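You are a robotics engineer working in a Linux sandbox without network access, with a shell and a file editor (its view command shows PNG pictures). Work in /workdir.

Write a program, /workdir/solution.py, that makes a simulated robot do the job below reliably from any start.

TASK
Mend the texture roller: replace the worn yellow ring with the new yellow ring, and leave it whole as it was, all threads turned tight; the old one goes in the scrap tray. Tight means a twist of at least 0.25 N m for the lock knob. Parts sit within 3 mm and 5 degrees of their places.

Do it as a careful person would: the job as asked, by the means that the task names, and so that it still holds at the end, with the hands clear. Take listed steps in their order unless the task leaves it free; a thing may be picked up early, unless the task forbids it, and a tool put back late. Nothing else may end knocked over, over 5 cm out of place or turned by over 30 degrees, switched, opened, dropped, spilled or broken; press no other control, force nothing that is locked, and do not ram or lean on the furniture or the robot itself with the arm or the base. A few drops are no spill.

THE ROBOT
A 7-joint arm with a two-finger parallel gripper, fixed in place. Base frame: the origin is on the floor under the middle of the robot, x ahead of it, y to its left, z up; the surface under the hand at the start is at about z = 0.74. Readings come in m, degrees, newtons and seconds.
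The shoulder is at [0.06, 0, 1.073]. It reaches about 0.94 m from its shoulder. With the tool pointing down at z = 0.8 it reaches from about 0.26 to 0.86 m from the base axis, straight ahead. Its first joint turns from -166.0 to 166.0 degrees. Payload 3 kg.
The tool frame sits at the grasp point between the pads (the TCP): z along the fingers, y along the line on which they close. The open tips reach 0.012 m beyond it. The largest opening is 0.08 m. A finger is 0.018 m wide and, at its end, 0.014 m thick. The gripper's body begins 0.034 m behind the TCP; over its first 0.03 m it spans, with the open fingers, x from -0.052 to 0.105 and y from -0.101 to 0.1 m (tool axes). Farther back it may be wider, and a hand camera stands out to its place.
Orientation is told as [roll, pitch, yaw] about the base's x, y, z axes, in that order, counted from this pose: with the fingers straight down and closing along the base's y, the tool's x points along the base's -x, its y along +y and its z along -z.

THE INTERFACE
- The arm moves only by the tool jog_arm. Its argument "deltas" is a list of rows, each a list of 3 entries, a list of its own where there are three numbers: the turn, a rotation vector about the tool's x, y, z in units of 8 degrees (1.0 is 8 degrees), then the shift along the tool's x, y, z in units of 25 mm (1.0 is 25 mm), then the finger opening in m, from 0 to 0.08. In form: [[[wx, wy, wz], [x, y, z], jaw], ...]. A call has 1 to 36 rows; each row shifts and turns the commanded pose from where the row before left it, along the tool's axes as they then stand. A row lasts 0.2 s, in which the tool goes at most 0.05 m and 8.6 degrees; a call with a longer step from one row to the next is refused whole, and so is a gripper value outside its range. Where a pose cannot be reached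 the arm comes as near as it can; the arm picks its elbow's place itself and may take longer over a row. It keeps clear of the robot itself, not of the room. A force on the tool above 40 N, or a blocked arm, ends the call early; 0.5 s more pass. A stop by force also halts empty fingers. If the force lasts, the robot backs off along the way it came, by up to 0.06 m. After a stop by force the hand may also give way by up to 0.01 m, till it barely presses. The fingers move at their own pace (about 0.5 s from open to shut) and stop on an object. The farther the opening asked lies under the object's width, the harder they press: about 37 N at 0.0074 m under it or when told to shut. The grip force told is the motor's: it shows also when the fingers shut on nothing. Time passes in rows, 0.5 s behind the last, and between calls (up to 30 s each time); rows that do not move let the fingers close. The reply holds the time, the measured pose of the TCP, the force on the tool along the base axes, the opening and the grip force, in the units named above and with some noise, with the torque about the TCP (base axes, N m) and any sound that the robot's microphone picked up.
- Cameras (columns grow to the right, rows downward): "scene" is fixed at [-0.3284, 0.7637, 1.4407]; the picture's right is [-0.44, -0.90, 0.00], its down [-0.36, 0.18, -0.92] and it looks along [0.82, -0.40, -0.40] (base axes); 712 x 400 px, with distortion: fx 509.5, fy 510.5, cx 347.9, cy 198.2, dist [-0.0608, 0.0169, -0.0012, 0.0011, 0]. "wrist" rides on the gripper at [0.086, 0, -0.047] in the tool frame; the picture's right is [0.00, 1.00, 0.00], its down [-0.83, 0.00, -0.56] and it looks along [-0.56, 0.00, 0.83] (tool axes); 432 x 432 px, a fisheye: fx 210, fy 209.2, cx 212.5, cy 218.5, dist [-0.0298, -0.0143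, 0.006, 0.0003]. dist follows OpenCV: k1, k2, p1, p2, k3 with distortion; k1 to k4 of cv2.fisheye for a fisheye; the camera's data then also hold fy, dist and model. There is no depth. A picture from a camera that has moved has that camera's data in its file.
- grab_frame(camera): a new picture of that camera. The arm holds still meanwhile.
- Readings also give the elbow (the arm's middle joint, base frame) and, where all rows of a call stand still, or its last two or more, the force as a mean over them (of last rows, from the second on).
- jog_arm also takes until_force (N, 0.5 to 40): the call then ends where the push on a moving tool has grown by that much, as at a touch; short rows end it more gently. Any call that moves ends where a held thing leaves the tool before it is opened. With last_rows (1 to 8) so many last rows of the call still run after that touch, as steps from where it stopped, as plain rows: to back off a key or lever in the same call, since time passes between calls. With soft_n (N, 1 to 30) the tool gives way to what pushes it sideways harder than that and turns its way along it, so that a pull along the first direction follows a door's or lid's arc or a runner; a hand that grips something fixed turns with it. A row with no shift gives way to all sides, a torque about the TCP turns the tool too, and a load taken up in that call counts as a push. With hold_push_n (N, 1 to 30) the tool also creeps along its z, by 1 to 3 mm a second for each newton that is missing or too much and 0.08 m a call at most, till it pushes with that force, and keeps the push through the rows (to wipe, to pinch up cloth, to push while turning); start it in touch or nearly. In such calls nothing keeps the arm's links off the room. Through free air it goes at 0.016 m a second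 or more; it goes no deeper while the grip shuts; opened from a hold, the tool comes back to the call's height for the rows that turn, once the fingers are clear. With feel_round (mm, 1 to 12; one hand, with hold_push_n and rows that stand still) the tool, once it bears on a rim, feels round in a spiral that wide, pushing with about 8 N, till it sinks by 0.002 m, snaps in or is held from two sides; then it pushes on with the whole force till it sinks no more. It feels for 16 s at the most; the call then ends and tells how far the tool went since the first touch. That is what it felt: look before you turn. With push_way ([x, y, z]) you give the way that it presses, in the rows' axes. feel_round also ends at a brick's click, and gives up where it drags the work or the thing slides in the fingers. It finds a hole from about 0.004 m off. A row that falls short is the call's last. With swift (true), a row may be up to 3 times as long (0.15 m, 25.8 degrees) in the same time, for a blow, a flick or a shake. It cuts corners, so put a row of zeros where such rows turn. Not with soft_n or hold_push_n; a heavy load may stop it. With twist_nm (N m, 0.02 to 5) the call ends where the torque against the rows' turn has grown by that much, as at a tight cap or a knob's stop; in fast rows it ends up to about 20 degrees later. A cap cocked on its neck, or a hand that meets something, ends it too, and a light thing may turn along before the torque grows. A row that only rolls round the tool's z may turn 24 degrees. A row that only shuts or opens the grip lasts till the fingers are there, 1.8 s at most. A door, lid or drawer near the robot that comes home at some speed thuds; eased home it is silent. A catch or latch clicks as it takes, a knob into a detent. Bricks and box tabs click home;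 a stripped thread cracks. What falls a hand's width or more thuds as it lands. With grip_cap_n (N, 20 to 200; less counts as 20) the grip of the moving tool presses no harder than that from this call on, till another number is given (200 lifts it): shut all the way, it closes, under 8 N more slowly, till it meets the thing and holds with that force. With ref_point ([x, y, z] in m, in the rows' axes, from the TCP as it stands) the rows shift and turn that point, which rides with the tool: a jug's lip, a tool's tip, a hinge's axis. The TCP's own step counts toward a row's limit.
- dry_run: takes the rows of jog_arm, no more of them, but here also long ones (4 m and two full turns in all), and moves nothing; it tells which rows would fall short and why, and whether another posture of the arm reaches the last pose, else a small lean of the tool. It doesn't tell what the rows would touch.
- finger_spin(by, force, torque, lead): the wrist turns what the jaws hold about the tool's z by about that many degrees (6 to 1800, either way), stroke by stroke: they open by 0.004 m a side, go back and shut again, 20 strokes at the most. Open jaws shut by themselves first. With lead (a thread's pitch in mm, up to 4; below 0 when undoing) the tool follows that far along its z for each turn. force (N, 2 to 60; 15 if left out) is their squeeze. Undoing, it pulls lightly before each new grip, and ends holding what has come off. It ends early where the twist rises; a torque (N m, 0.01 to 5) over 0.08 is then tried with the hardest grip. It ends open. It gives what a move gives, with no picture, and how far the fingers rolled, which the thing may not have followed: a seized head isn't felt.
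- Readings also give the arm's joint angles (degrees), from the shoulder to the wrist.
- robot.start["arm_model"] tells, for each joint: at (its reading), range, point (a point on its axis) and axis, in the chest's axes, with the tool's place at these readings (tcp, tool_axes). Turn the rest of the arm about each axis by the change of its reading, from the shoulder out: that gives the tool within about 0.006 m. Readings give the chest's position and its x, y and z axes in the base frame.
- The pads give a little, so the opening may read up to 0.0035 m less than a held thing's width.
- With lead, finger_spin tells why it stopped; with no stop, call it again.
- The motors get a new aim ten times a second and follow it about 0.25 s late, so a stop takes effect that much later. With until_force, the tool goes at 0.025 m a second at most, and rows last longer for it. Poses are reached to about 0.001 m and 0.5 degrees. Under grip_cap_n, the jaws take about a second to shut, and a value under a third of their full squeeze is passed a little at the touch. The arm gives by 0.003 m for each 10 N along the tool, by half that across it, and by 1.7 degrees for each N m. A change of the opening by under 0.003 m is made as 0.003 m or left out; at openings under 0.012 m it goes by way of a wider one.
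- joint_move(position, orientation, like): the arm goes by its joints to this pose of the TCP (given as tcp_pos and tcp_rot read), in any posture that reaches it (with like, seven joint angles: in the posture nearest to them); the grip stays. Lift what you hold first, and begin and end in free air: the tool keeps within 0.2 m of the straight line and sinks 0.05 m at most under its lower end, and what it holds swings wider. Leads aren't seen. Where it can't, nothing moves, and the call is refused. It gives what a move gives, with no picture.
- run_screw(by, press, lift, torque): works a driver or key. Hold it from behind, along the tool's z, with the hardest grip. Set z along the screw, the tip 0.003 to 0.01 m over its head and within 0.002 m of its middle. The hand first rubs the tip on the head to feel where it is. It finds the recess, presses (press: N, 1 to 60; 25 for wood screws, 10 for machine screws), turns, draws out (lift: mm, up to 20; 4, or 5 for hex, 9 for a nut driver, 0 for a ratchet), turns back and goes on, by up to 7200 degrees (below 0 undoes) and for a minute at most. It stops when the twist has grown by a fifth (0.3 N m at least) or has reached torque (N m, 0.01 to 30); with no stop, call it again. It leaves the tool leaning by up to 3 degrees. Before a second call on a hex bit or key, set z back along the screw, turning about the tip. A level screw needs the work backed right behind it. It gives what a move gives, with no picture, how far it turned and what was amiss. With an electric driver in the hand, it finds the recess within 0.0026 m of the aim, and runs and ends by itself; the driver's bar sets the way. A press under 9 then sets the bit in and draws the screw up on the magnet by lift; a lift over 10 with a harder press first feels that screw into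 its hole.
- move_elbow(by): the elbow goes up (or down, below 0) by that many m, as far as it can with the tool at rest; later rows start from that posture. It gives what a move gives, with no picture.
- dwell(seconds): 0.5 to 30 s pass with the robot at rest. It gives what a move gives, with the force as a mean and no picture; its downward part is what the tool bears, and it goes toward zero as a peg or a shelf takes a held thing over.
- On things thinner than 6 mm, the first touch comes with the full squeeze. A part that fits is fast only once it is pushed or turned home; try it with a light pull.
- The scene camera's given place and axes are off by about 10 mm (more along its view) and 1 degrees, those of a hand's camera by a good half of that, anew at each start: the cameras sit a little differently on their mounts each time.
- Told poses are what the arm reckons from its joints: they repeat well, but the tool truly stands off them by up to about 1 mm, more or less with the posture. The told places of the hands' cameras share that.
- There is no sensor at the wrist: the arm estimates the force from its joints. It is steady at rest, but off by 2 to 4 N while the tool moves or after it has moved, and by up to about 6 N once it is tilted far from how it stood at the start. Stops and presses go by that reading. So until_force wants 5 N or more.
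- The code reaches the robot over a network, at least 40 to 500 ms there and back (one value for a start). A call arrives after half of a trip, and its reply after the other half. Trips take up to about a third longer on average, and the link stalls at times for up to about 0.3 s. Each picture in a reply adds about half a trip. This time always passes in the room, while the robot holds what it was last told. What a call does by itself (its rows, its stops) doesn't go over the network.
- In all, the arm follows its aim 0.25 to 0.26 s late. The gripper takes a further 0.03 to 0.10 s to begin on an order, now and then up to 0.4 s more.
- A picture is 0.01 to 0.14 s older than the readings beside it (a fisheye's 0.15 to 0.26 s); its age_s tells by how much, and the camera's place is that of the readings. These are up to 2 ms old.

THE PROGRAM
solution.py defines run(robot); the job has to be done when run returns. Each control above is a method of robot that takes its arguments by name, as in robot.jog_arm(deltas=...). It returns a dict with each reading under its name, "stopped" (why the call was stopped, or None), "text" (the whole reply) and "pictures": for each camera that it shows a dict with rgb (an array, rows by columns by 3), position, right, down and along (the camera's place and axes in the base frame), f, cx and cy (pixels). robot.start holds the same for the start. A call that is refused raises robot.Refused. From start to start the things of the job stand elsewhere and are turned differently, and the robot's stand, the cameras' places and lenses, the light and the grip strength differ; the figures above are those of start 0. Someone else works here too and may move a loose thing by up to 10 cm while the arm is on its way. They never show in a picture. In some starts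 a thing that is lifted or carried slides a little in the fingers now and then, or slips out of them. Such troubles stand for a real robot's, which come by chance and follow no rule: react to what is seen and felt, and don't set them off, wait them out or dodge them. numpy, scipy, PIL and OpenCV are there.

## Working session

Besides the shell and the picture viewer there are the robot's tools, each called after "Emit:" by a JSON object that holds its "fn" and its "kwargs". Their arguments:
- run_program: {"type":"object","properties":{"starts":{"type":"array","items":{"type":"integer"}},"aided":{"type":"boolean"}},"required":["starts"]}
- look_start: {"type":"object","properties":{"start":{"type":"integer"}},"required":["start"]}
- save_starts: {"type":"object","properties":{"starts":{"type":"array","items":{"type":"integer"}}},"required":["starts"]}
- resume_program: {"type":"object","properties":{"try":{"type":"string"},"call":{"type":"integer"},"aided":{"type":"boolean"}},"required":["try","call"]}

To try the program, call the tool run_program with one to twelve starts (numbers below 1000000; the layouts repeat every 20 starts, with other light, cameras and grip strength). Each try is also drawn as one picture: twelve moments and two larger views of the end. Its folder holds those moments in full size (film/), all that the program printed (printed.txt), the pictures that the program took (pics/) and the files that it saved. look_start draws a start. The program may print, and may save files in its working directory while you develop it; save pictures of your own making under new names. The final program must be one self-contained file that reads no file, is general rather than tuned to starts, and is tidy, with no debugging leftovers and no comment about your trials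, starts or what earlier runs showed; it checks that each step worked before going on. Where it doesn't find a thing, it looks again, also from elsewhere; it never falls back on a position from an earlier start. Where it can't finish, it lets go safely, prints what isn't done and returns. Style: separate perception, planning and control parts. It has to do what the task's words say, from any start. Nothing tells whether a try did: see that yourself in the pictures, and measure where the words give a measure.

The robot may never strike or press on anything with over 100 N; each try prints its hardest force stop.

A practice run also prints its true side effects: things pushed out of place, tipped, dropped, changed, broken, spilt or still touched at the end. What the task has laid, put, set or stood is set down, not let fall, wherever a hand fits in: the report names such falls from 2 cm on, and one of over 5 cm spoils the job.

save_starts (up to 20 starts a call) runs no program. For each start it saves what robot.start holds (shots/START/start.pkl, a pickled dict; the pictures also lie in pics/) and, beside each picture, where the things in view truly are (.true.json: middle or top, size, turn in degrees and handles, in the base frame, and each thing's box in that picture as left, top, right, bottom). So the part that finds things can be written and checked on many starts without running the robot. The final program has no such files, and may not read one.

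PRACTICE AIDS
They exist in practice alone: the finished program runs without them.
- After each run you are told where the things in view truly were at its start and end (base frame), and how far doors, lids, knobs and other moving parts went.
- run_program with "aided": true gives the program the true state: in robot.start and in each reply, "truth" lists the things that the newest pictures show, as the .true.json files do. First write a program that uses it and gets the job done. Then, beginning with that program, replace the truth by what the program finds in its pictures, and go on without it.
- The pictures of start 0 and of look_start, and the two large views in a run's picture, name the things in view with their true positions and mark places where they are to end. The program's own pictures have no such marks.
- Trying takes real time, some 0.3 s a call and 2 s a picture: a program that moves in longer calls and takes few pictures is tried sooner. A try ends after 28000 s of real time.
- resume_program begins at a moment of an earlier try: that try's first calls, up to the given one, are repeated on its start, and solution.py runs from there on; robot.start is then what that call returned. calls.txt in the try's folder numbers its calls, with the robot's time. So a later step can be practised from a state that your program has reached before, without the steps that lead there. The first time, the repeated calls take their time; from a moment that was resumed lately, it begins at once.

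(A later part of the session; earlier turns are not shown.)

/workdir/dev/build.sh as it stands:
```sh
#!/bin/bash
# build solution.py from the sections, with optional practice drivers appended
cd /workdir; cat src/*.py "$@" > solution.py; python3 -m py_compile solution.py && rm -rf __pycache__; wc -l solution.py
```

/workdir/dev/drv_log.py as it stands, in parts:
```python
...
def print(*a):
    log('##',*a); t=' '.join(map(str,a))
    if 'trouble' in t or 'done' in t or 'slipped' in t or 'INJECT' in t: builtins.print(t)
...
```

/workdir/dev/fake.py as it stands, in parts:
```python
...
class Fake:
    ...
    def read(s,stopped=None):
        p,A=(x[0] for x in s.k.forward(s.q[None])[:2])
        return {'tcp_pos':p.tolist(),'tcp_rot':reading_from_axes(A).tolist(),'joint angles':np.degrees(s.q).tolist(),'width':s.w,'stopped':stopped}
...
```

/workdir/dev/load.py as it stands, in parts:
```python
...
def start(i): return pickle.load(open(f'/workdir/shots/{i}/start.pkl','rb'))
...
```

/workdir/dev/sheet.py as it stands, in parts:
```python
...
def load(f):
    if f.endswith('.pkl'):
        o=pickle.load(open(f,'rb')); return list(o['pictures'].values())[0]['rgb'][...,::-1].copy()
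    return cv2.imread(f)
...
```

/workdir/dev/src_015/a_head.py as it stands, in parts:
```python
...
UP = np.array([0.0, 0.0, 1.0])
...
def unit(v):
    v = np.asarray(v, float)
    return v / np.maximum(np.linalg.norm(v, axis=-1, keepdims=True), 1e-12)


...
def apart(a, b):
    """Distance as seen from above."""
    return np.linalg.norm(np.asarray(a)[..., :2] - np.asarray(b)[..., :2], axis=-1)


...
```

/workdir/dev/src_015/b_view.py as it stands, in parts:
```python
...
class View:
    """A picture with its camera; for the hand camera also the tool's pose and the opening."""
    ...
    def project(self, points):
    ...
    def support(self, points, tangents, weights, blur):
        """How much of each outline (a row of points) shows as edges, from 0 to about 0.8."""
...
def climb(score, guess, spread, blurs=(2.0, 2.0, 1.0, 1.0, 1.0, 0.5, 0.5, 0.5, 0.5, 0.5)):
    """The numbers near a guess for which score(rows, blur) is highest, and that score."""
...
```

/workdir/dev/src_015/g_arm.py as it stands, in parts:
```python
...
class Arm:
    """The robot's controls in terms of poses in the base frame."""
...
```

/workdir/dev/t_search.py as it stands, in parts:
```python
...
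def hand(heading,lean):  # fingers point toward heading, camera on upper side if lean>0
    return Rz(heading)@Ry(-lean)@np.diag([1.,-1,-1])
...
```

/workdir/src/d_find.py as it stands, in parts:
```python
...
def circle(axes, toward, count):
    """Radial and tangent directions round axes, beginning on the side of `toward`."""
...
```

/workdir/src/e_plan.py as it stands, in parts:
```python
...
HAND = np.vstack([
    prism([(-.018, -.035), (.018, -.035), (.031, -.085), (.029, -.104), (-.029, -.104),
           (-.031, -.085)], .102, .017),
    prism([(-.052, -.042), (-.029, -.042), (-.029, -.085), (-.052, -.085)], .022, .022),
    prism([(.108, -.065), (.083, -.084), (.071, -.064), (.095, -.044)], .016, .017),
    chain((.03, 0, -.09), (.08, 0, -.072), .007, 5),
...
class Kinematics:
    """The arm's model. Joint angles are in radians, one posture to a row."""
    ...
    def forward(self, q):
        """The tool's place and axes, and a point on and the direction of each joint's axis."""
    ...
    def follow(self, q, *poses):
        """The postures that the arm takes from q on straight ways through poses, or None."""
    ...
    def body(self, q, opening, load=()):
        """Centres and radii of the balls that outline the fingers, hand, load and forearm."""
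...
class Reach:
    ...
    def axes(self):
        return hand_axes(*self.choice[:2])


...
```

View /workdir/runs/016_start214/film.png

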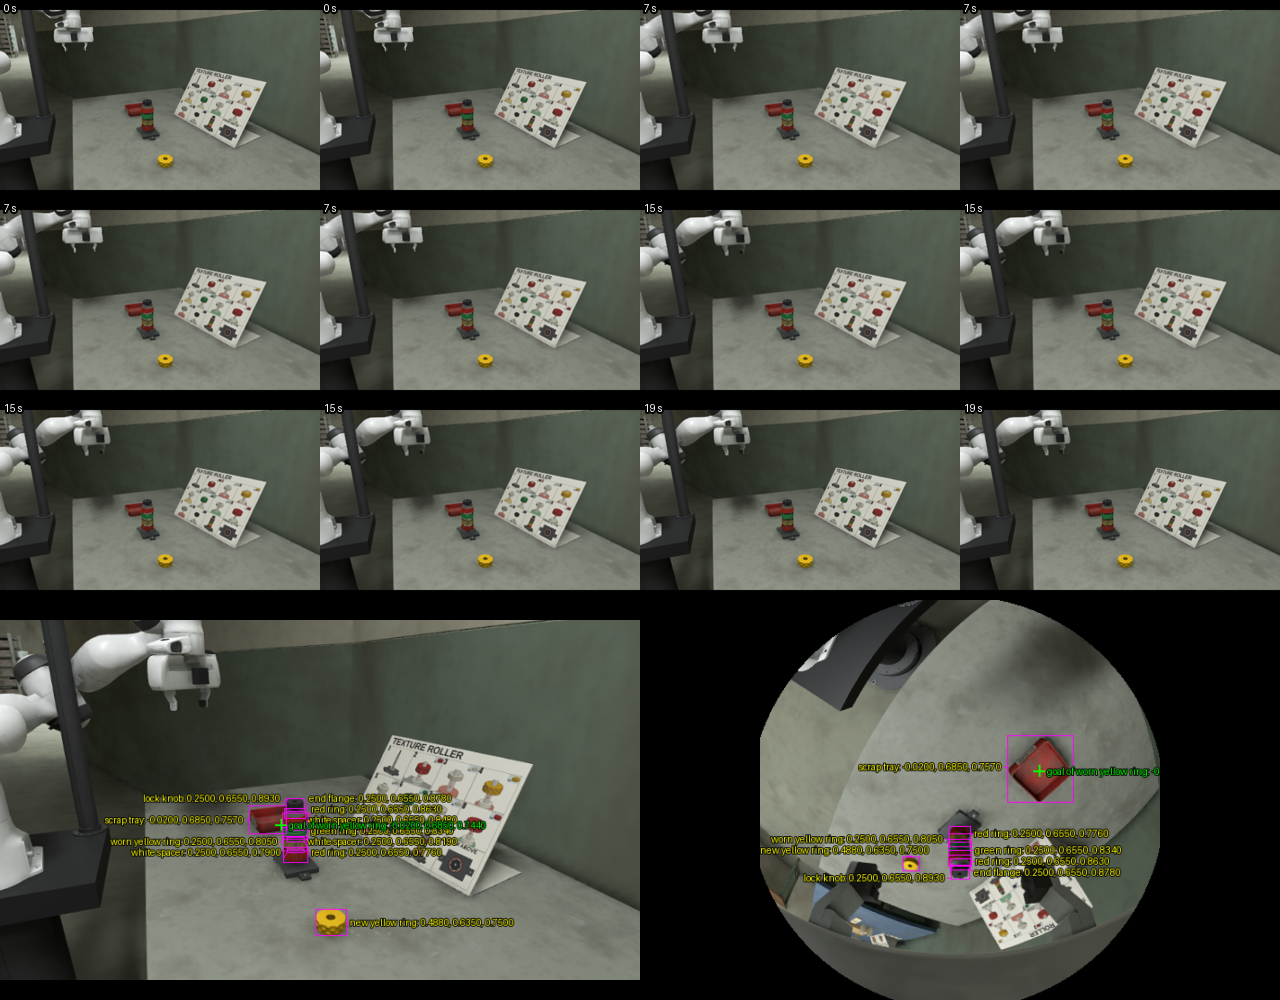

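```bash
cd /workdir && ls runs/016_start214/film; cat runs/016_start214/pics/000_scene.json | head -c 600; echo; cat runs/016_start214/pics/000_wrist.json | head -c 500; echo; python3 - <<'EOF'
import cv2,glob,numpy as np
f=sorted(glob.glob('runs/016_start214/film/*'))
a=cv2.imread('runs/016_start214/pics/000_scene.png'); b=cv2.imread('runs/016_start214/pics/000_wrist.png'); c=cv2.imread('shots/14/pics/000_scene.png'); d=cv2.imread('shots/11/pics/000_scene.png')
cv2.imwrite('view/z.png',np.vstack([np.hstack([a,b[16:416]]),np.hstack([d,cv2.imread('shots/11/pics/000_wrist.png')[16:416]])]))
import pickle
for i in range(20):
    s=pickle.load(open(f'shots/{i}/start.pkl','rb')); print(i,np.round(s['pictures']['scene']['position'],2),end='; ')
EOF
grep -l "robot's body" runs/*/log.txt | wc -l; grep -h "robot's body" runs/*/log.txt | cut -c1-110 | head -30
```

```text
00_0s.png
01_0s.png
02_7s.png
03_7s.png
04_7s.png
05_7s.png
06_15s.png
07_15s.png
08_15s.png
09_15s.png
10_19s.png
11_19s.png
{"position": [1.0084, 0.3683, 1.168], "right": [0.3768, 0.9263, 0.0], "down": [0.2804, -0.1141, -0.9531], "along": [-0.8828, 0.3592, -0.3028], "f": 426.1, "cx": 347.9, "cy": 198.2, "fy": 426.9, "dist": [-0.0608, 0.0169, -0.0012, 0.0011, 0], "model": "radial", "age_s": 0.027}
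{"position": [-0.2396, 0.3802, 1.1589], "right": [0.0002, 1.0, -0.0], "down": [0.8274, -0.0001, 0.5618], "along": [0.5618, -0.0001, -0.8274], "f": 210.0, "cx": 212.5, "cy": 218.5, "fy": 209.2, "dist": [-0.0298, -0.0143, 0.006, 0.0003], "model": "fisheye", "age_s": 0.19}
0 [-0.33  0.76  1.44]; 1 [-0.68 -0.01  1.43]; 2 [-0.66  1.17  1.26]; 3 [-0.92  0.69  1.17]; 4 [0.9  0.16 1.11]; 5 [1.55 0.39 1.22]; 6 [-0.04  0.85  1.17]; 7 [0.24 0.64 1.12]; 8 [-0.56  0.69  1.48]; 9 [ 0.5  -0.41  1.24]; 10 [-0.73  0.03  1.21]; 11 [-1.    0.36  1.22]; 12 [0.9  0.95 1.2 ]; 13 [-0.69 -0.17  1.14]; 14 [-0.71 -0.05  1.16]; 15 [0.59 0.48 1.21]; 16 [-0.24  0.38  1.12]; 17 [-0.75  0.07  1.36]; 18 [0.2  0.79 1.23]; 19 [-0.44  0.69  1.38]; 3
94 jog_ar 8  t373 [0.4685, -0.0092, 0.9392] [-0.1, 45.8, -134.8] F [1.3, 0.0, 1.4] w 0.038  out of reach, appr
95 jog_ar 1  t375 [0.469, -0.0086, 0.9392] [-0.1, 45.8, -134.8] F [1.3, -1.0, 1.2] w 0.038  out of reach, appr
96 jog_ar 1  t378 [0.469, -0.0086, 0.9392] [-0.1, 45.8, -134.8] F [1.3, -1.0, 1.1] w 0.038  out of reach, appr
97 jog_ar 1  t381 [0.469, -0.0086, 0.9392] [-0.1, 45.8, -134.8] F [1.3, -1.0, 1.3] w 0.038  out of reach, appr
98 jog_ar 1  t384 [0.469, -0.0086, 0.9392] [-0.1, 45.8, -134.8] F [1.3, -0.9, 1.2] w 0.038  out of reach, appr
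99 jog_ar 1  t386 [0.469, -0.0086, 0.9392] [-0.1, 45.8, -134.8] F [1.3, -0.9, 1.2] w 0.038  out of reach, appr
100 jog_ar 1  t389 [0.469, -0.0086, 0.9392] [-0.1, 45.8, -134.8] F [1.3, -1.0, 1.1] w 0.038  out of reach, app
101 jog_ar 1  t392 [0.469, -0.0086, 0.9392] [-0.1, 45.8, -134.8] F [1.1, -1.0, 1.1] w 0.038  out of reach, app
1 jog_ar 13  t4 [-0.0804, 0.4091, 1.1091] [0.2, 0.1, 15.4] F [-0.4, -0.4, -0.2] w 0.08  out of reach, approach
6 jog_ar 11  t15 [0.0379, 0.4658, 1.1056] [0.0, 0.1, 40.5] F [-0.8, -2.9, -0.7] w 0.08  out of reach, approach
7 jog_ar 6  t18 [0.0374, 0.4657, 1.1056] [0.0, 0.0, 40.4] F [-1.1, -2.6, -0.7] w 0.08  out of reach, approache
8 jog_ar 2  t19 [0.0374, 0.4658, 1.1067] [0.0, 0.0, 40.4] F [-1.3, -1.7, -1.2] w 0.08  out of reach, approache
388 jog_ar 6  t1658 [-0.0567, 0.3962, 0.9371] [-0.2, 35.1, -169.6] F [1.3, 0.6, 3.2] w 0.08  out of reach, app
```

View /workdir/view/z.png

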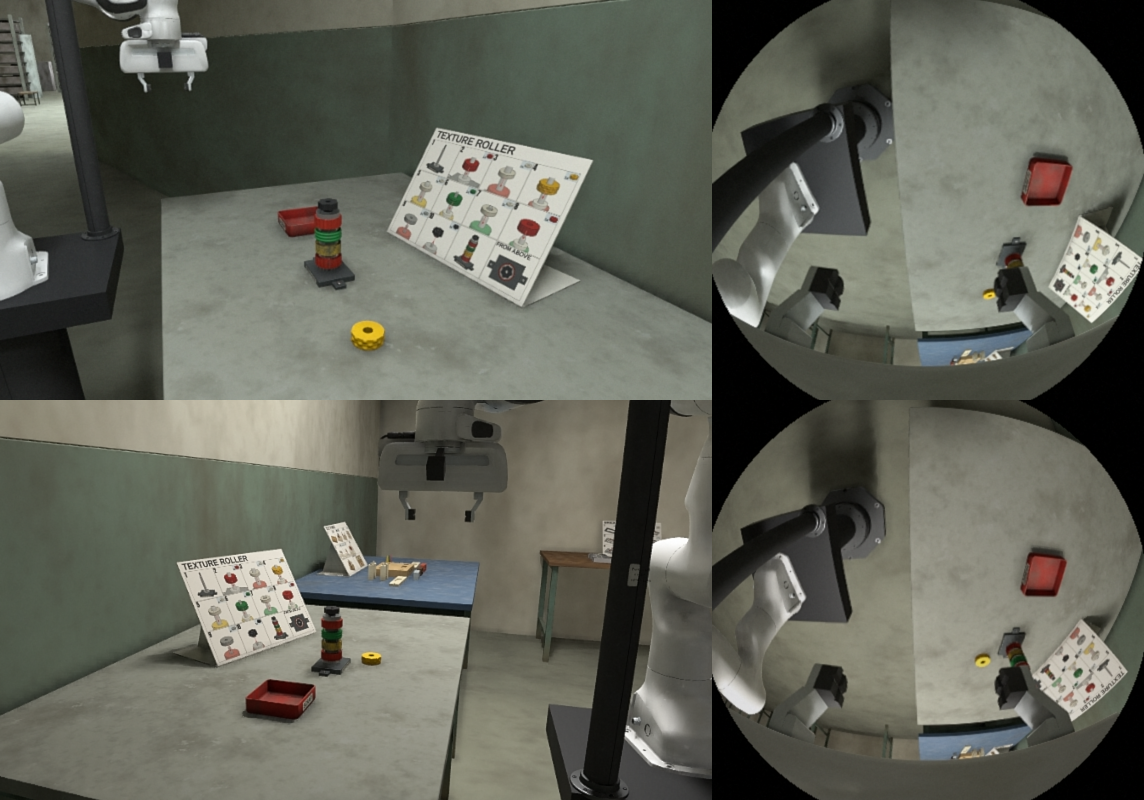

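Emit:
{"fn": "save_starts", "kwargs": {"starts": [214,234,254,274,294,211,231,251,213,233,253,217,237,210,230,221,241,222,242,225]}}

```text
shots/214: start.pkl, pics/000_scene.true.json, pics/000_wrist.true.json
shots/234: start.pkl, pics/000_scene.true.json, pics/000_wrist.true.json
shots/254: start.pkl, pics/000_scene.true.json, pics/000_wrist.true.json
shots/274: start.pkl, pics/000_scene.true.json, pics/000_wrist.true.json
shots/294: start.pkl, pics/000_scene.true.json, pics/000_wrist.true.json
shots/211: start.pkl, pics/000_scene.true.json, pics/000_wrist.true.json
shots/231: start.pkl, pics/000_scene.true.json, pics/000_wrist.true.json
shots/251: start.pkl, pics/000_scene.true.json, pics/000_wrist.true.json
shots/213: start.pkl, pics/000_scene.true.json, pics/000_wrist.true.json
shots/233: start.pkl, pics/000_scene.true.json, pics/000_wrist.true.json
shots/253: start.pkl, pics/000_scene.true.json, pics/000_wrist.true.json
shots/217: start.pkl, pics/000_scene.true.json, pics/000_wrist.true.json
shots/237: start.pkl, pics/000_scene.true.json, pics/000_wrist.true.json
shots/210: start.pkl, pics/000_scene.true.json, pics/000_wrist.true.json
shots/230: start.pkl, pics/000_scene.true.json, pics/000_wrist.true.json
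shots/221: start.pkl, pics/000_scene.true.json, pics/000_wrist.true.json
shots/241: start.pkl, pics/000_scene.true.json, pics/000_wrist.true.json
shots/222: start.pkl, pics/000_scene.true.json, pics/000_wrist.true.json
shots/242: start.pkl, pics/000_scene.true.json, pics/000_wrist.true.json
shots/225: start.pkl, pics/000_scene.true.json, pics/000_wrist.true.json
```

```bash
cd /workdir && cat > /tmp/m.py <<'EOF'
exec(open('/workdir/dev/load.py').read())
from scipy.optimize import least_squares
def on_plane(v,px,z):
    return least_squares(lambda x:v.project(np.r_[x,z])-px,[0,0.1]).x
for i,px in ((214,(97,234)),(11,(600,385))):
    v=View(start(i)['pictures']['scene']); print(i,on_plane(v,np.array(px),0.745))
for i in [214, 234, 254, 274, 294, 211, 231, 251, 213, 233, 253, 217, 237, 210, 230, 221, 241, 222, 242, 225]:
    s=start(i); print(i,s['tcp_pos'],s['joint angles'],s['elbow'])
print(start(214)['arm_model'])
EOF
python3 /tmp/m.py
```

```text
214 [-0.1847  0.139 ]
11 [-0.202   0.1644]
214 [-0.1542, 0.3805, 1.1115] [53.4, -40.4, 54.9, 132.7, 33.1, 76.0, 91.7] [-0.0951, -0.0951, 1.344]
234 [-0.1804, 0.4506, 1.1875] [13.6, -66.1, 61.6, 106.7, 57.5, 107.5, 75.5] [-0.222, 0.0062, 1.237]
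254 [0.159, 0.3714, 1.1702] [74.1, -31.8, 0.8, 135.0, 0.4, 76.8, 74.6] [0.033, -0.092, 1.3851]
274 [-0.1636, 0.3767, 1.1049] [51.5, -43.0, 57.3, 132.9, 36.1, 76.7, 90.8] [-0.108, -0.1001, 1.3352]
294 [0.1728, 0.514, 1.0932] [77.3, -4.6, 0.3, 120.7, 0.1, 63.8, 77.7] [0.0721, 0.0552, 1.395]
211 [0.1903, 0.4913, 1.0902] [73.0, -7.6, 2.0, 124.4, 0.3, 63.1, 74.9] [0.0687, 0.0388, 1.397]
231 [0.2249, 0.4251, 1.0909] [64.4, -16.7, 4.1, 133.7, 1.3, 63.0, 67.7] [0.05, -0.0081, 1.3989]
251 [0.3529, 0.3329, 1.0933] [48.2, -19.0, 0.4, 135.6, 0.1, 63.4, 48.5] [0.0432, -0.0181, 1.3991]
213 [-0.0568, 0.3879, 1.0875] [84.5, -27.5, 20.3, 142.3, 10.3, 64.2, 98.1] [0.0241, -0.0739, 1.3891]
233 [-0.1705, 0.3734, 1.1025] [57.5, -38.0, 54.7, 133.5, 31.6, 73.5, 95.5] [-0.0808, -0.0958, 1.3509]
253 [0.376, 0.2472, 1.1512] [35.7, -28.5, 2.0, 135.3, 1.0, 73.3, 37.1] [-0.0049, -0.043, 1.3898]
217 [0.326, 0.2101, 1.174] [37.1, -40.4, 0.9, 140.5, 0.6, 79.8, 37.7] [-0.054, -0.0849, 1.367]
237 [0.3537, 0.184, 1.1371] [28.5, -38.7, 2.9, 144.7, 1.9, 74.0, 30.2] [-0.059, -0.0599, 1.3709]
210 [-0.1823, 0.4893, 1.1529] [67.2, -4.3, 47.7, 109.7, 3.3, 73.2, 113.8] [0.0161, 0.0531, 1.392]
230 [-0.0783, 0.4785, 1.1331] [48.7, -18.4, 51.8, 121.1, 15.5, 71.2, 93.9] [-0.0219, 0.0039, 1.389]
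221 [-0.1746, 0.4496, 1.117] [119.3, -8.8, -1.6, 121.8, -0.2, 67.0, 117.9] [0.0458, 0.03, 1.3979]
241 [0.1341, 0.3523, 1.1801] [74.2, -36.3, 3.0, 136.8, 1.8, 79.5, 76.2] [0.0231, -0.1151, 1.3761]
222 [0.3557, 0.3404, 1.0786] [48.9, -16.9, 0.2, 135.9, 0.0, 61.0, 49.0] [0.051, -0.01, 1.3991]
242 [0.3378, 0.3484, 1.0783] [52.3, -17.9, -0.8, 136.8, -0.3, 61.0, 51.6] [0.05, -0.015, 1.3989]
225 [-0.0742, 0.4455, 1.0787] [70.1, -17.5, 34.3, 133.1, 11.1, 62.1, 97.9] [0.006, -0.0119, 1.395]
{'at': [53.4, -40.43, 54.87, 132.68, 33.12, 76.02, 91.69], 'range': [[-164.0, 164.0], [-99.0, 99.0], [-164.0, 164.0], [6.0, 174.0], [-164.0, 164.0], [-33.0, 179.0], [-209.0, 119.0]], 'point': [[0.06, 0.0, 0.0], [0.06, 0.0, 0.0], [-0.0622, -0.1645, 0.2406], [-0.0948, -0.0953, 0.2713], [-0.1513, 0.2926, 0.2455], [-0.1513, 0.2926, 0.2455], [-0.1539, 0.3805, 0.1385]], 'axis': [[0.0, 0.0, 1.0], [-0.8028, 0.5963, 0.0], [-0.3867, -0.5206, 0.7612], [-0.8331, -0.1567, -0.5304], [-0.0286, 0.9699, -0.2418], [-0.9996, -0.0295, -0.0003], [0.0003, -0.0001, -1.0]], 'slides': [False, False, False, False, False, False, False], 'tcp': [-0.1539, 0.3805, 0.0385], 'tool_axes': [[-1.0, -0.0001, -0.0003], [-0.0001, 1.0, -0.0001], [0.0003, -0.0001, -1.0]]}
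```

```bash
cd /workdir && python3 - <<'EOF'
import cv2,glob,numpy as np
f=sorted(glob.glob('runs/016_start214/film/*'))
ims=[cv2.imread(f[i]) for i in (0,4,6,10)]; print(ims[0].shape)
h,w=ims[0].shape[:2]
ims=[cv2.resize(i[:int(h*0.75),:w//2],(400,338)) for i in ims]
o=[cv2.resize(cv2.imread(f'shots/{i}/pics/000_wrist.png'),(400,400)) for i in (234,274,233,221)]
s=[cv2.resize(cv2.imread(f'shots/{i}/pics/000_scene.png'),(400,225)) for i in (234,274,233,221)]
cv2.imwrite('view/z.png',np.vstack([np.hstack(ims),np.hstack(o),np.hstack(s)]))
EOF
```

```text
(400, 640, 3)
```

View /workdir/view/z.png

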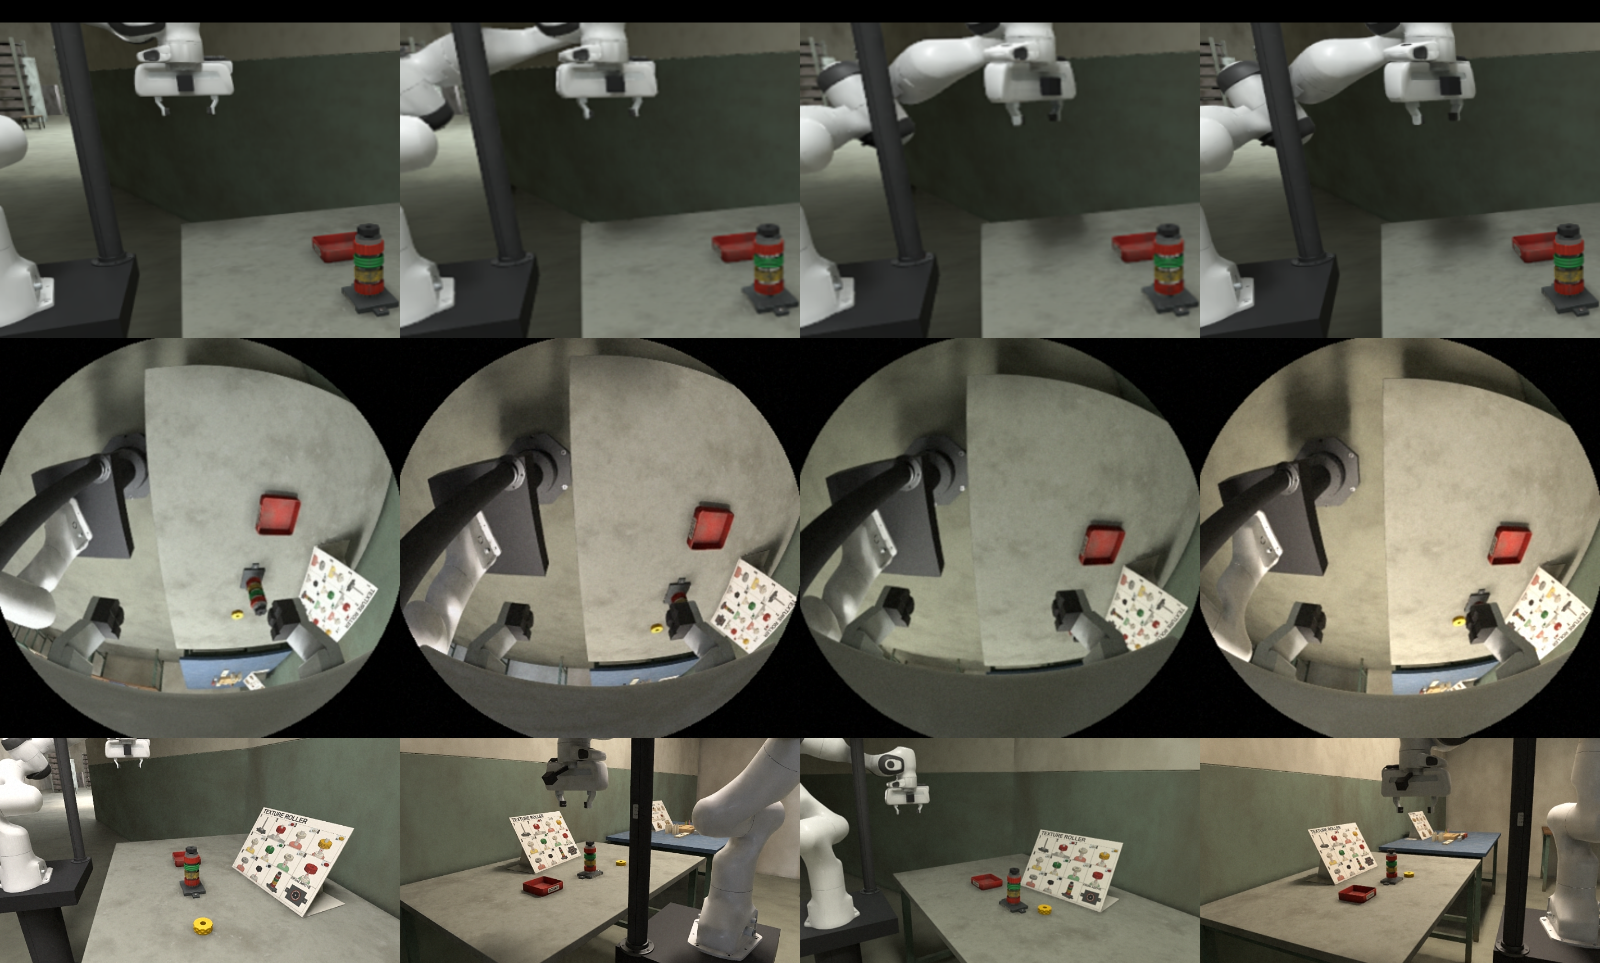

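```bash
cd /workdir && cat > /tmp/m.py <<'EOF'
exec(open('/workdir/dev/load.py').read())
ims=[]
for i,cam in ((214,'scene'),(11,'scene'),(233,'scene'),(274,'scene'),(14,'scene'),(1,'scene')):
    v=View(start(i)['pictures'][cam]); im=np.uint8(v.rgb).copy()
    for xy,c in (((-0.19,0.15),(255,0,0)),((-0.1,0.15),(0,255,0)),((0.06,0),(0,100,255))):
        for z in np.arange(0.74,1.6,0.05):
            u=v.project(np.r_[xy,z]); cv2.circle(im,tuple(int(a) for a in u),2,c,-1)
    ims.append(cv2.resize(im,(534,300)))
w=[]
for i in (214,234,221):
    v=View(start(i)['pictures']['wrist']); im=np.uint8(v.rgb).copy()
    for xy,c in (((-0.19,0.15),(255,0,0)),((-0.1,0.15),(0,255,0)),((0.06,0),(0,100,255))):
        for z in np.arange(0.74,1.6,0.05):
            u=v.project(np.r_[xy,z]); cv2.circle(im,tuple(int(a) for a in u),2,c,-1)
    w.append(cv2.resize(im,(534,534))[:400])
cv2.imwrite('view/z.png',np.vstack([np.hstack(ims[:3]),np.hstack(ims[3:]),np.hstack(w)])[...,::-1])
EOF
python3 /tmp/m.py
```

```text
(no output)
```

View /workdir/view/z.png

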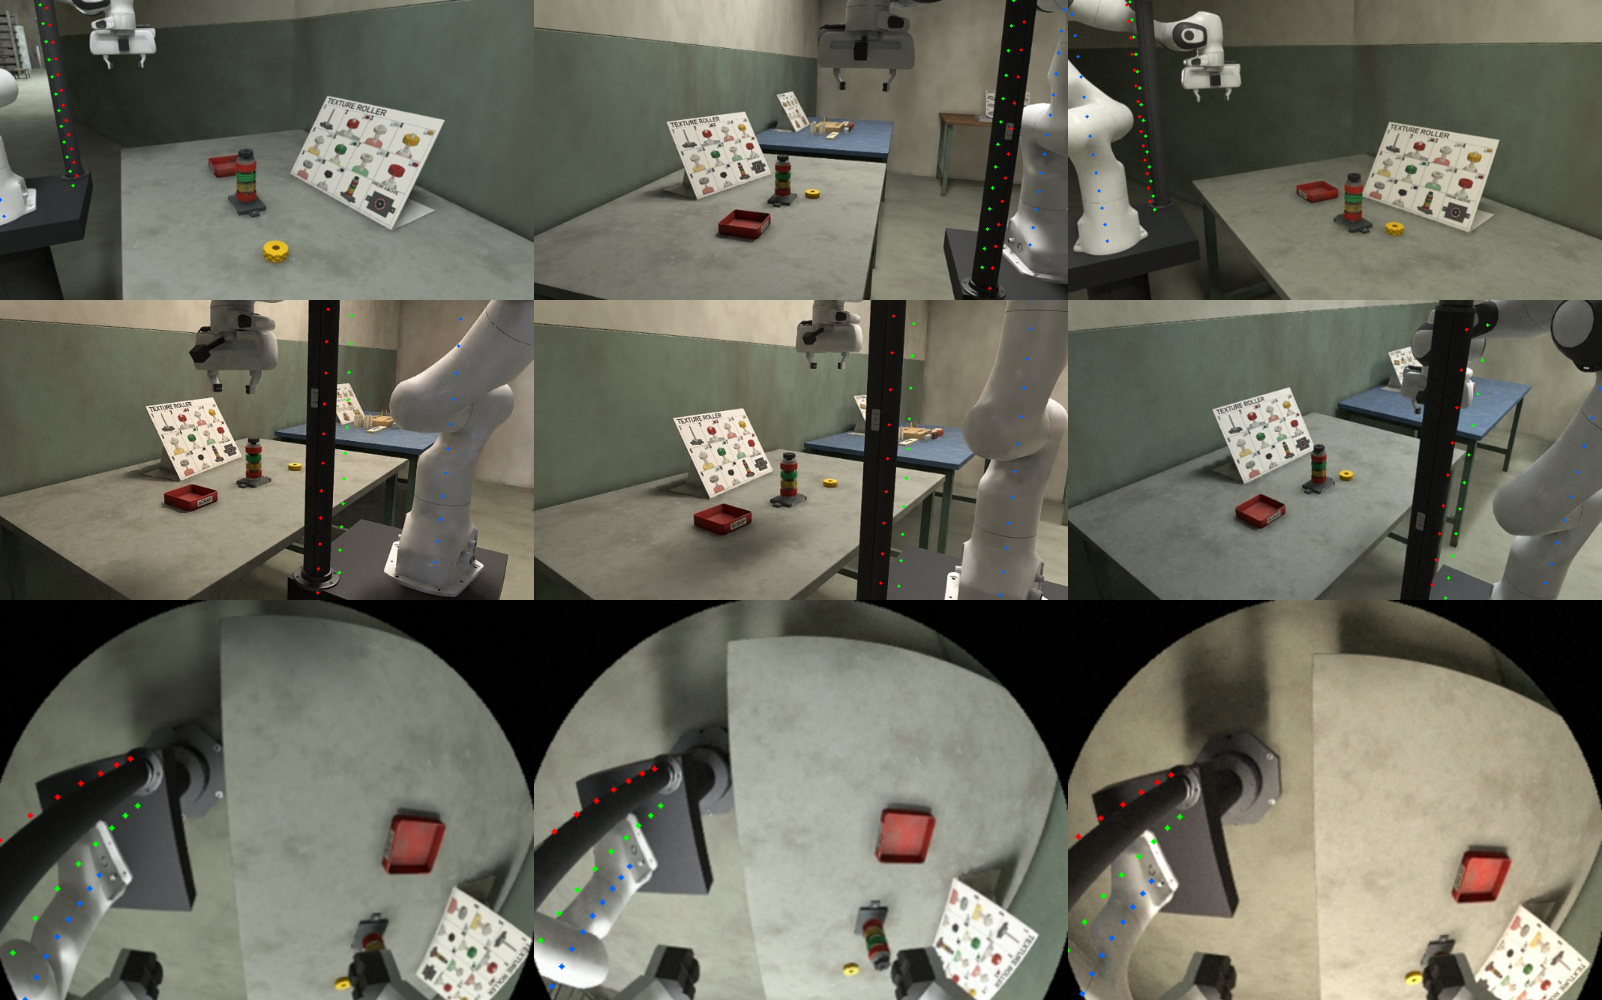

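```bash
cd /workdir && cat > /tmp/m.py <<'EOF'
exec(open('/workdir/dev/load.py').read())
import os
ims=[]
for d in sorted(os.listdir('/workdir/shots'),key=int):
    i=int(d); v=View(start(i)['pictures']['scene']); P=np.array([-0.17,0.165,1.33]); u=v.project(P)
    if (P-v.origin)@v.axes[:,2]>0.2 and 0<u[0]<712 and -5<u[1]<400:
        im=np.uint8(v.rgb).copy()
        for z in (1.1,1.2,1.3,1.4):
            w=v.project(np.r_[P[:2],z]); cv2.circle(im,tuple(int(a) for a in w),1,(255,0,0),-1)
        im=np.pad(im,((100,100),(100,100),(0,0))); u=np.int32(u)
        ims.append(cv2.resize(im[u[1]+70:u[1]+200,u[0]:u[0]+200],(500,325),interpolation=cv2.INTER_CUBIC)); print(i,v.origin)
ims=ims[:6]
while len(ims)%3: ims.append(ims[0]*0)
cv2.imwrite('view/z.png',np.vstack([np.hstack(ims[i:i+3]) for i in range(0,len(ims),3)])[...,::-1])
EOF
python3 /tmp/m.py
```

```text
1 [-0.6799 -0.008   1.4332]
2 [-0.6618  1.1699  1.2643]
3 [-0.9247  0.6926  1.1685]
5 [1.552  0.3889 1.2156]
8 [-0.5574  0.6903  1.4844]
11 [-0.9992  0.361   1.2165]
12 [0.8992 0.9536 1.2002]
17 [-0.7472  0.0676  1.3557]
217 [-0.9653  0.3794  1.2181]
222 [ 0.9517 -0.4115  1.3579]
225 [ 1.3006 -0.0082  1.1527]
233 [1.1855 0.0075 1.2524]
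234 [1.03   0.4934 1.1797]
237 [-0.8972  0.0787  1.1914]
242 [-0.9864  1.2188  1.5088]
```

View /workdir/view/z.png

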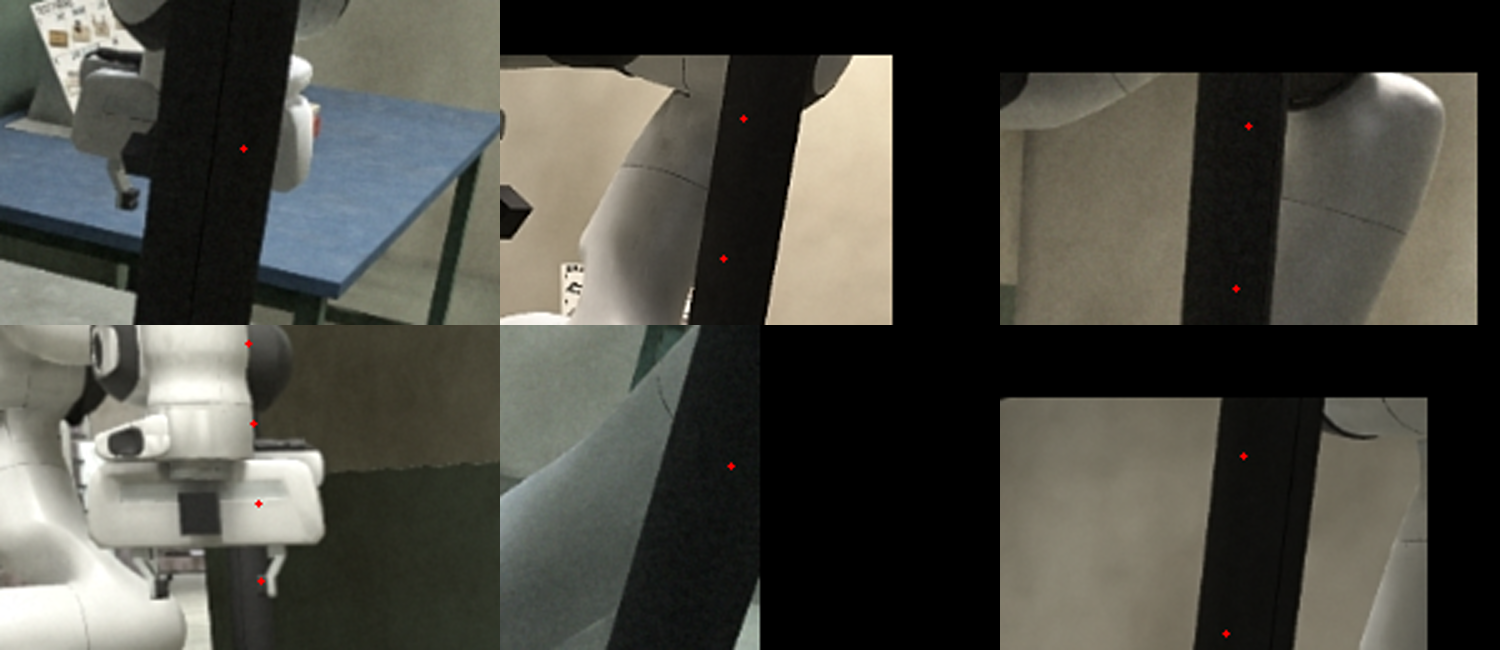

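```bash
cd /workdir && cat > dev/drv_probe.py <<'EOF'

def run(robot):
    arm=Arm(robot)
    def short(o): return ' | '.join(l for l in o['text'].split('\n') if not l.startswith(('t:','ft_','width','finger_f','chest','tcp_rot')))[:420]
    def dry(name,shift):
        n=int(np.linalg.norm(shift)/0.02)+1
        rows=[[[0,0,0],(np.array(shift)@arm.axes/n/0.025).tolist(),0.08]]*n
        try: print(name,short(robot.dry_run(deltas=rows))[:260])
        except robot.Refused as e: print(name,'refused',e)
    print(robot.start['joint angles'])
    dry('+x',[0.3,0,0]); dry('+y',[0,0.25,0]); dry('+z',[0,0,0.45]); dry('-x',[-0.3,0,0])
    for by in (0.03,0.3):
        try:
            arm.reading=robot.move_elbow(by=by); print('elbow',short(arm.reading))
        except robot.Refused as e: print('refused',e)
    robot.grab_frame(camera='scene')
    dry('+x',[0.4,0.1,0])
EOF
dev/build.sh dev/drv_probe.py
```

```text
1918 solution.py
```

Emit:
{"fn": "run_program", "kwargs": {"starts": [214,234], "aided": true}}

```text
start 214: the program ran to its end; ended at 5 s after 8 calls; force stops 0; side effects: none; picture: runs/018_start214/film.png
truly, at the start (base frame, m): red ring middle [0.25, 0.655, 0.776], turned 0.0 degrees; white spacer middle [0.25, 0.655, 0.79], turned 0.0 degrees; new yellow ring middle [0.488, 0.635, 0.75], turned 27.0 degrees; white spacer middle [0.25, 0.655, 0.819], turned 0.0 degrees; green ring middle [0.25, 0.655, 0.834], turned 0.0 degrees; white spacer middle [0.25, 0.655, 0.848], turned 0.0 degrees; red ring middle [0.25, 0.655, 0.863], turned 0.0 degrees; end flange middle [0.25, 0.655, 0.878], turned 0.0 degrees; lock knob middle [0.25, 0.655, 0.893], turned 0.0 degrees; worn yellow ring middle [0.25, 0.655, 0.805], turned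 0.0 degrees; scrap tray top [-0.02, 0.685, 0.744], turned 0.0 degrees
truly, at the end (base frame, m): red ring middle [0.25, 0.655, 0.776], turned 0.0 degrees; white spacer middle [0.25, 0.655, 0.79], turned 0.0 degrees; new yellow ring middle [0.488, 0.635, 0.75], turned 27.0 degrees; white spacer middle [0.25, 0.655, 0.819], turned 0.0 degrees; green ring middle [0.25, 0.655, 0.834], turned 0.0 degrees; white spacer middle [0.25, 0.655, 0.848], turned 0.0 degrees; red ring middle [0.25, 0.655, 0.863], turned 0.0 degrees; end flange middle [0.25, 0.655, 0.878], turned 0.0 degrees; lock knob middle [0.25, 0.655, 0.893], turned 0.0 degrees; worn yellow ring middle [0.25, 0.655, 0.805], turned 0.0 degrees; scrap tray top [-0.02, 0.685, 0.744], turned 0.0 degrees
[53.4, -40.4, 54.9, 132.7, 33.1, 76.0, 91.7]
+x would fall short: row 6, 7, 8, 9, 10, 11, 12, 13, 14, 15, 16 (row 6: the arm would meet the robot's body; short by 0.019 m and 0.0 degrees; another posture of the arm reaches the last pose)
+y would fall short: row 10, 11, 12, 13 (row 10: the arm would meet the robot's body; short by 0.018 m and 0.0 degrees; another posture of the arm reaches the last pose)
+z would fall short: row 7, 8, 9, 10, 11, 12, 13, 14, 15, 16, 17, 18, 19, 20, 21, 22, 23 (row 7: the arm would meet the robot's body; short by 0.01 m and 0.0 degrees; no clear posture reaches the last pose from here)
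-x every row is in reach
elbow tcp_pos: [-0.1541, 0.3806, 1.1115] | joint angles: [53.4, -40.4, 54.9, 132.7, 33.1, 76.0, 91.7] | elbow: [-0.0951, -0.0951, 1.344] | out of reach, approached as far as the arm can: row 1
elbow tcp_pos: [-0.1541, 0.3806, 1.1115] | joint angles: [53.4, -40.4, 54.9, 132.7, 33.1, 76.0, 91.7] | elbow: [-0.0951, -0.0951, 1.344] | out of reach, approached as far as the arm can: row 1
+x would fall short: row 5, 7, 9, 10, 11, 12, 13, 14, 15, 16, 17, 18, 19, 20, 21 (row 5: the arm would meet the robot's body; short by 0.018 m and 0.0 degrees; another posture of the arm reaches the last pose)

start 234: the program ran to its end; ended at 3 s after 8 calls; force stops 0; side effects: none; picture: runs/018_start234/film.png
truly, at the start (base frame, m): red ring middle [0.25, 0.655, 0.776], turned 0.0 degrees; white spacer middle [0.25, 0.655, 0.79], turned 0.0 degrees; new yellow ring middle [0.488, 0.635, 0.75], turned 27.0 degrees; white spacer middle [0.25, 0.655, 0.819], turned 0.0 degrees; green ring middle [0.25, 0.655, 0.834], turned 0.0 degrees; white spacer middle [0.25, 0.655, 0.848], turned 0.0 degrees; red ring middle [0.25, 0.655, 0.863], turned 0.0 degrees; end flange middle [0.25, 0.655, 0.878], turned 0.0 degrees; lock knob middle [0.25, 0.655, 0.893], turned 0.0 degrees; worn yellow ring middle [0.25, 0.655, 0.805], turned 0.0 degrees; scrap tray top [-0.02, 0.685, 0.744], turned 0.0 degrees
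truly, at the end (base frame, m): red ring middle [0.25, 0.655, 0.776], turned 0.0 degrees; white spacer middle [0.25, 0.655, 0.79], turned 0.0 degrees; new yellow ring middle [0.488, 0.635, 0.75], turned 27.0 degrees; white spacer middle [0.25, 0.655, 0.819], turned 0.0 degrees; green ring middle [0.25, 0.655, 0.834], turned 0.0 degrees; white spacer middle [0.25, 0.655, 0.848], turned 0.0 degrees; red ring middle [0.25, 0.655, 0.863], turned 0.0 degrees; end flange middle [0.25, 0.655, 0.878], turned 0.0 degrees; lock knob middle [0.25, 0.655, 0.893], turned 0.0 degrees; worn yellow ring middle [0.25, 0.655, 0.805], turned 0.0 degrees; scrap tray top [-0.02, 0.685, 0.744], turned 0.0 degrees
[13.6, -66.1, 61.6, 106.7, 57.5, 107.5, 75.5]
+x would fall short: row 10, 11, 12, 13, 14, 15, 16 (row 10: the arm would meet the robot's body; short by 0.019 m and 0.0 degrees; another posture of the arm reaches the last pose)
+y would fall short: row 5, 6, 7, 8, 9, 10, 11, 12, 13 (row 5: the arm would meet the robot's body; short by 0.01 m and 0.0 degrees; no clear posture reaches the last pose from here; it does with the tool turned by [21.0, 21.0, 0.0] degrees about the base axes)
+z would fall short: row 8, 9, 10, 11, 12, 13, 14, 15, 16, 17, 18, 19, 20, 21, 22, 23 (row 8: the arm would meet the robot's body; short by 0.018 m and 0.0 degrees; no clear posture reaches the last pose from here)
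-x would fall short: row 16 (row 16: the arm would meet the robot's body; short by 0.013 m and 0.0 degrees; another posture of the arm reaches the last pose)
elbow tcp_pos: [-0.1804, 0.4506, 1.1874] | joint angles: [15.3, -63.3, 62.6, 107.0, 55.3, 105.2, 76.8] | elbow: [-0.215, 0.001, 1.249]
elbow tcp_pos: [-0.1804, 0.4506, 1.1874] | joint angles: [15.3, -63.3, 62.6, 107.0, 55.3, 105.2, 76.8] | elbow: [-0.215, 0.001, 1.249] | out of reach, approached as far as the arm can: row 1
+x would fall short: row 8, 9, 10, 11, 12, 13, 14, 15, 16, 17, 18, 19, 20, 21 (row 8: the arm would meet the robot's body; short by 0.014 m and 0.0 degrees; another posture of the arm reaches the last pose)
```

```bash
cd /workdir && cat > /tmp/m.py <<'EOF'
exec(open('/workdir/dev/load.py').read())
import os
# fit the mast as a vertical round post from its outline in many pictures
V=[]
for d in sorted(os.listdir('/workdir/shots'),key=int):
    s=start(int(d))
    for cam in('scene','wrist'):
        v=View(s['pictures'][cam]); P=np.array([-0.17,0.165,0.9]); u=v.project(P)
        if (P-v.origin)@v.axes[:,2]>0.1 and 20<u[0]<v.rgb.shape[1]-20 and 20<u[1]<380: V.append(v)
print(len(V))
zs=np.linspace(0.8,1.1,20)
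def score(rows,blur):
    out=0
    for v in V:
        c=np.c_[rows[:,:2],np.zeros(len(rows))]; side=np.cross(unit((v.origin-c)*[1,1,0]),UP)*rows[:,2:]
        pts=np.concatenate([(c+k*side)[:,None]+zs[:,None]*UP for k in(-1,1)],1)
        out=out+v.support(pts,UP*np.ones_like(pts),np.ones(40),blur+2)
    return out/len(V)
print(climb(score,[-0.17,0.165,0.022],[0.012,0.012,0.004]))
k=Kinematics(start(214)); M=np.array([-0.165,0.17,0])
for i in (214,234,274,233,221,210,230,225,213,2,11):
    q=np.radians(start(i)['joint angles']); c,r=k.body(q[None],0.08); d=apart(c[0],M)-r; print(i,'gap to axis %.3f'%d.min(),len(r)-d.argmin(), c[0,d.argmin()])
EOF
python3 /tmp/m.py
```

```text
37
(array([-0.1699,  0.1647,  0.0221]), 0.1500123159567191)
214 gap to axis 0.001 4 [-0.191   0.117   1.3619]
234 gap to axis 0.035 3 [-0.2565  0.1533  1.3255]
274 gap to axis 0.012 4 [-0.2046  0.1129  1.3528]
233 gap to axis 0.007 4 [-0.19    0.1099  1.3607]
221 gap to axis 0.016 5 [-0.1357  0.2145  1.3824]
210 gap to axis 0.021 4 [-0.118   0.2333  1.4122]
230 gap to axis 0.020 4 [-0.1042  0.2181  1.3986]
225 gap to axis 0.027 4 [-0.084   0.1956  1.3703]
213 gap to axis 0.022 6 [-0.1086  0.1858  1.3452]
2 gap to axis 0.020 5 [-0.1139  0.1958  1.4126]
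11 gap to axis 0.018 5 [-0.1285  0.2107  1.4165]
```

```bash
cd /workdir && cat > /tmp/m.py <<'EOF'
exec(open('/workdir/dev/load.py').read())
k=Kinematics(start(214)); M=np.array([-0.17,0.167,0])
def gap(a,b):
    w=np.linspace(a,b,40); c,r=k.body(w,0.08); d=(apart(c,M)-r).min(1)
    p,A,pts,_=k.forward(w); line=np.linspace(p[0],p[-1],40)
    up=np.linspace(pts[:,0],pts[:,2],6).transpose(1,0,2); hand=c[:,:len(HAND)+6]
    own=np.linalg.norm(hand[:,:,None]-up[:,None],axis=-1).min()
    return 'gap %.3f/%.3f own %.2f off-line %.2f sink %.2f tilt %.0f reach %.2f'%(d[:3].min(),d[4:].min(),own,np.linalg.norm(p[:,None]-line,axis=-1).min(1).max(),min(p[0,2],p[-1,2])-p[:,2].min(),np.degrees(np.arccos(-A[:,2,2].max())),apart(c,k.shoulder).max())
for i in (214,234,274,233):
    q=np.radians(start(i)['joint angles'])
    q1=q+np.radians([65,0,0,0,0,0,0]); p,A=(x[0] for x in k.forward(q1[None])[:2])
    q2=k.follow(q1,(k.shoulder+[-0.03,-0.03,0.3],A))[-1]
    q3=np.radians([20,-60,0,115,0,125,20]); q4=np.radians([20,-20,0,125,0,75,20])
    print(i,np.degrees(q2).round(),p); 
    for a,b in((q,q1),(q1,q2),(q2,q3),(q3,q4),(q2,q4)): print('   ',gap(a,b))
EOF
python3 /tmp/m.py
```

```text
214 [141. -74.   4. 116.   6. 138.  82.] [-0.3751 -0.0329  1.1112]
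    gap -0.004/0.021 own 0.35 off-line 0.07 sink 0.00 tilt 0 reach 0.54
    gap 0.203/0.133 own 0.27 off-line 0.07 sink 0.00 tilt 6 reach 0.54
    gap 0.163/0.126 own 0.27 off-line 0.08 sink 0.00 tilt 0 reach 0.31
    gap 0.138/0.148 own 0.32 off-line 0.04 sink 0.00 tilt 0 reach 0.52
    gap 0.142/0.055 own 0.27 off-line 0.25 sink 0.00 tilt 1 reach 0.52
234 [112. -75.   4. 115.   6. 140.  53.] [-0.4501 -0.0273  1.1874]
    gap 0.030/0.056 own 0.40 off-line 0.08 sink 0.00 tilt 0 reach 0.62
    gap 0.263/0.143 own 0.27 off-line 0.06 sink 0.00 tilt 9 reach 0.62
    gap 0.165/0.137 own 0.27 off-line 0.06 sink 0.00 tilt 0 reach 0.32
    gap 0.138/0.148 own 0.32 off-line 0.04 sink 0.00 tilt 0 reach 0.52
    gap 0.147/0.098 own 0.27 off-line 0.21 sink 0.00 tilt 1 reach 0.52
274 [140. -74.   4. 116.   6. 138.  81.] [-0.3759 -0.0429  1.105 ]
    gap 0.006/0.024 own 0.35 off-line 0.07 sink 0.00 tilt 0 reach 0.54
    gap 0.213/0.137 own 0.27 off-line 0.07 sink 0.00 tilt 6 reach 0.54
    gap 0.164/0.126 own 0.27 off-line 0.08 sink 0.00 tilt 0 reach 0.31
    gap 0.138/0.148 own 0.32 off-line 0.04 sink 0.00 tilt 0 reach 0.52
    gap 0.143/0.056 own 0.27 off-line 0.25 sink 0.00 tilt 1 reach 0.52
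233 [145. -73.   4. 116.   6. 137.  85.] [-0.3758 -0.0513  1.1024]
    gap 0.002/0.023 own 0.35 off-line 0.07 sink 0.00 tilt 0 reach 0.54
    gap 0.213/0.137 own 0.27 off-line 0.07 sink 0.00 tilt 6 reach 0.54
    gap 0.163/0.124 own 0.27 off-line 0.08 sink 0.00 tilt 0 reach 0.31
    gap 0.138/0.148 own 0.32 off-line 0.04 sink 0.00 tilt 0 reach 0.52
    gap 0.142/0.049 own 0.27 off-line 0.26 sink 0.00 tilt 1 reach 0.52
```

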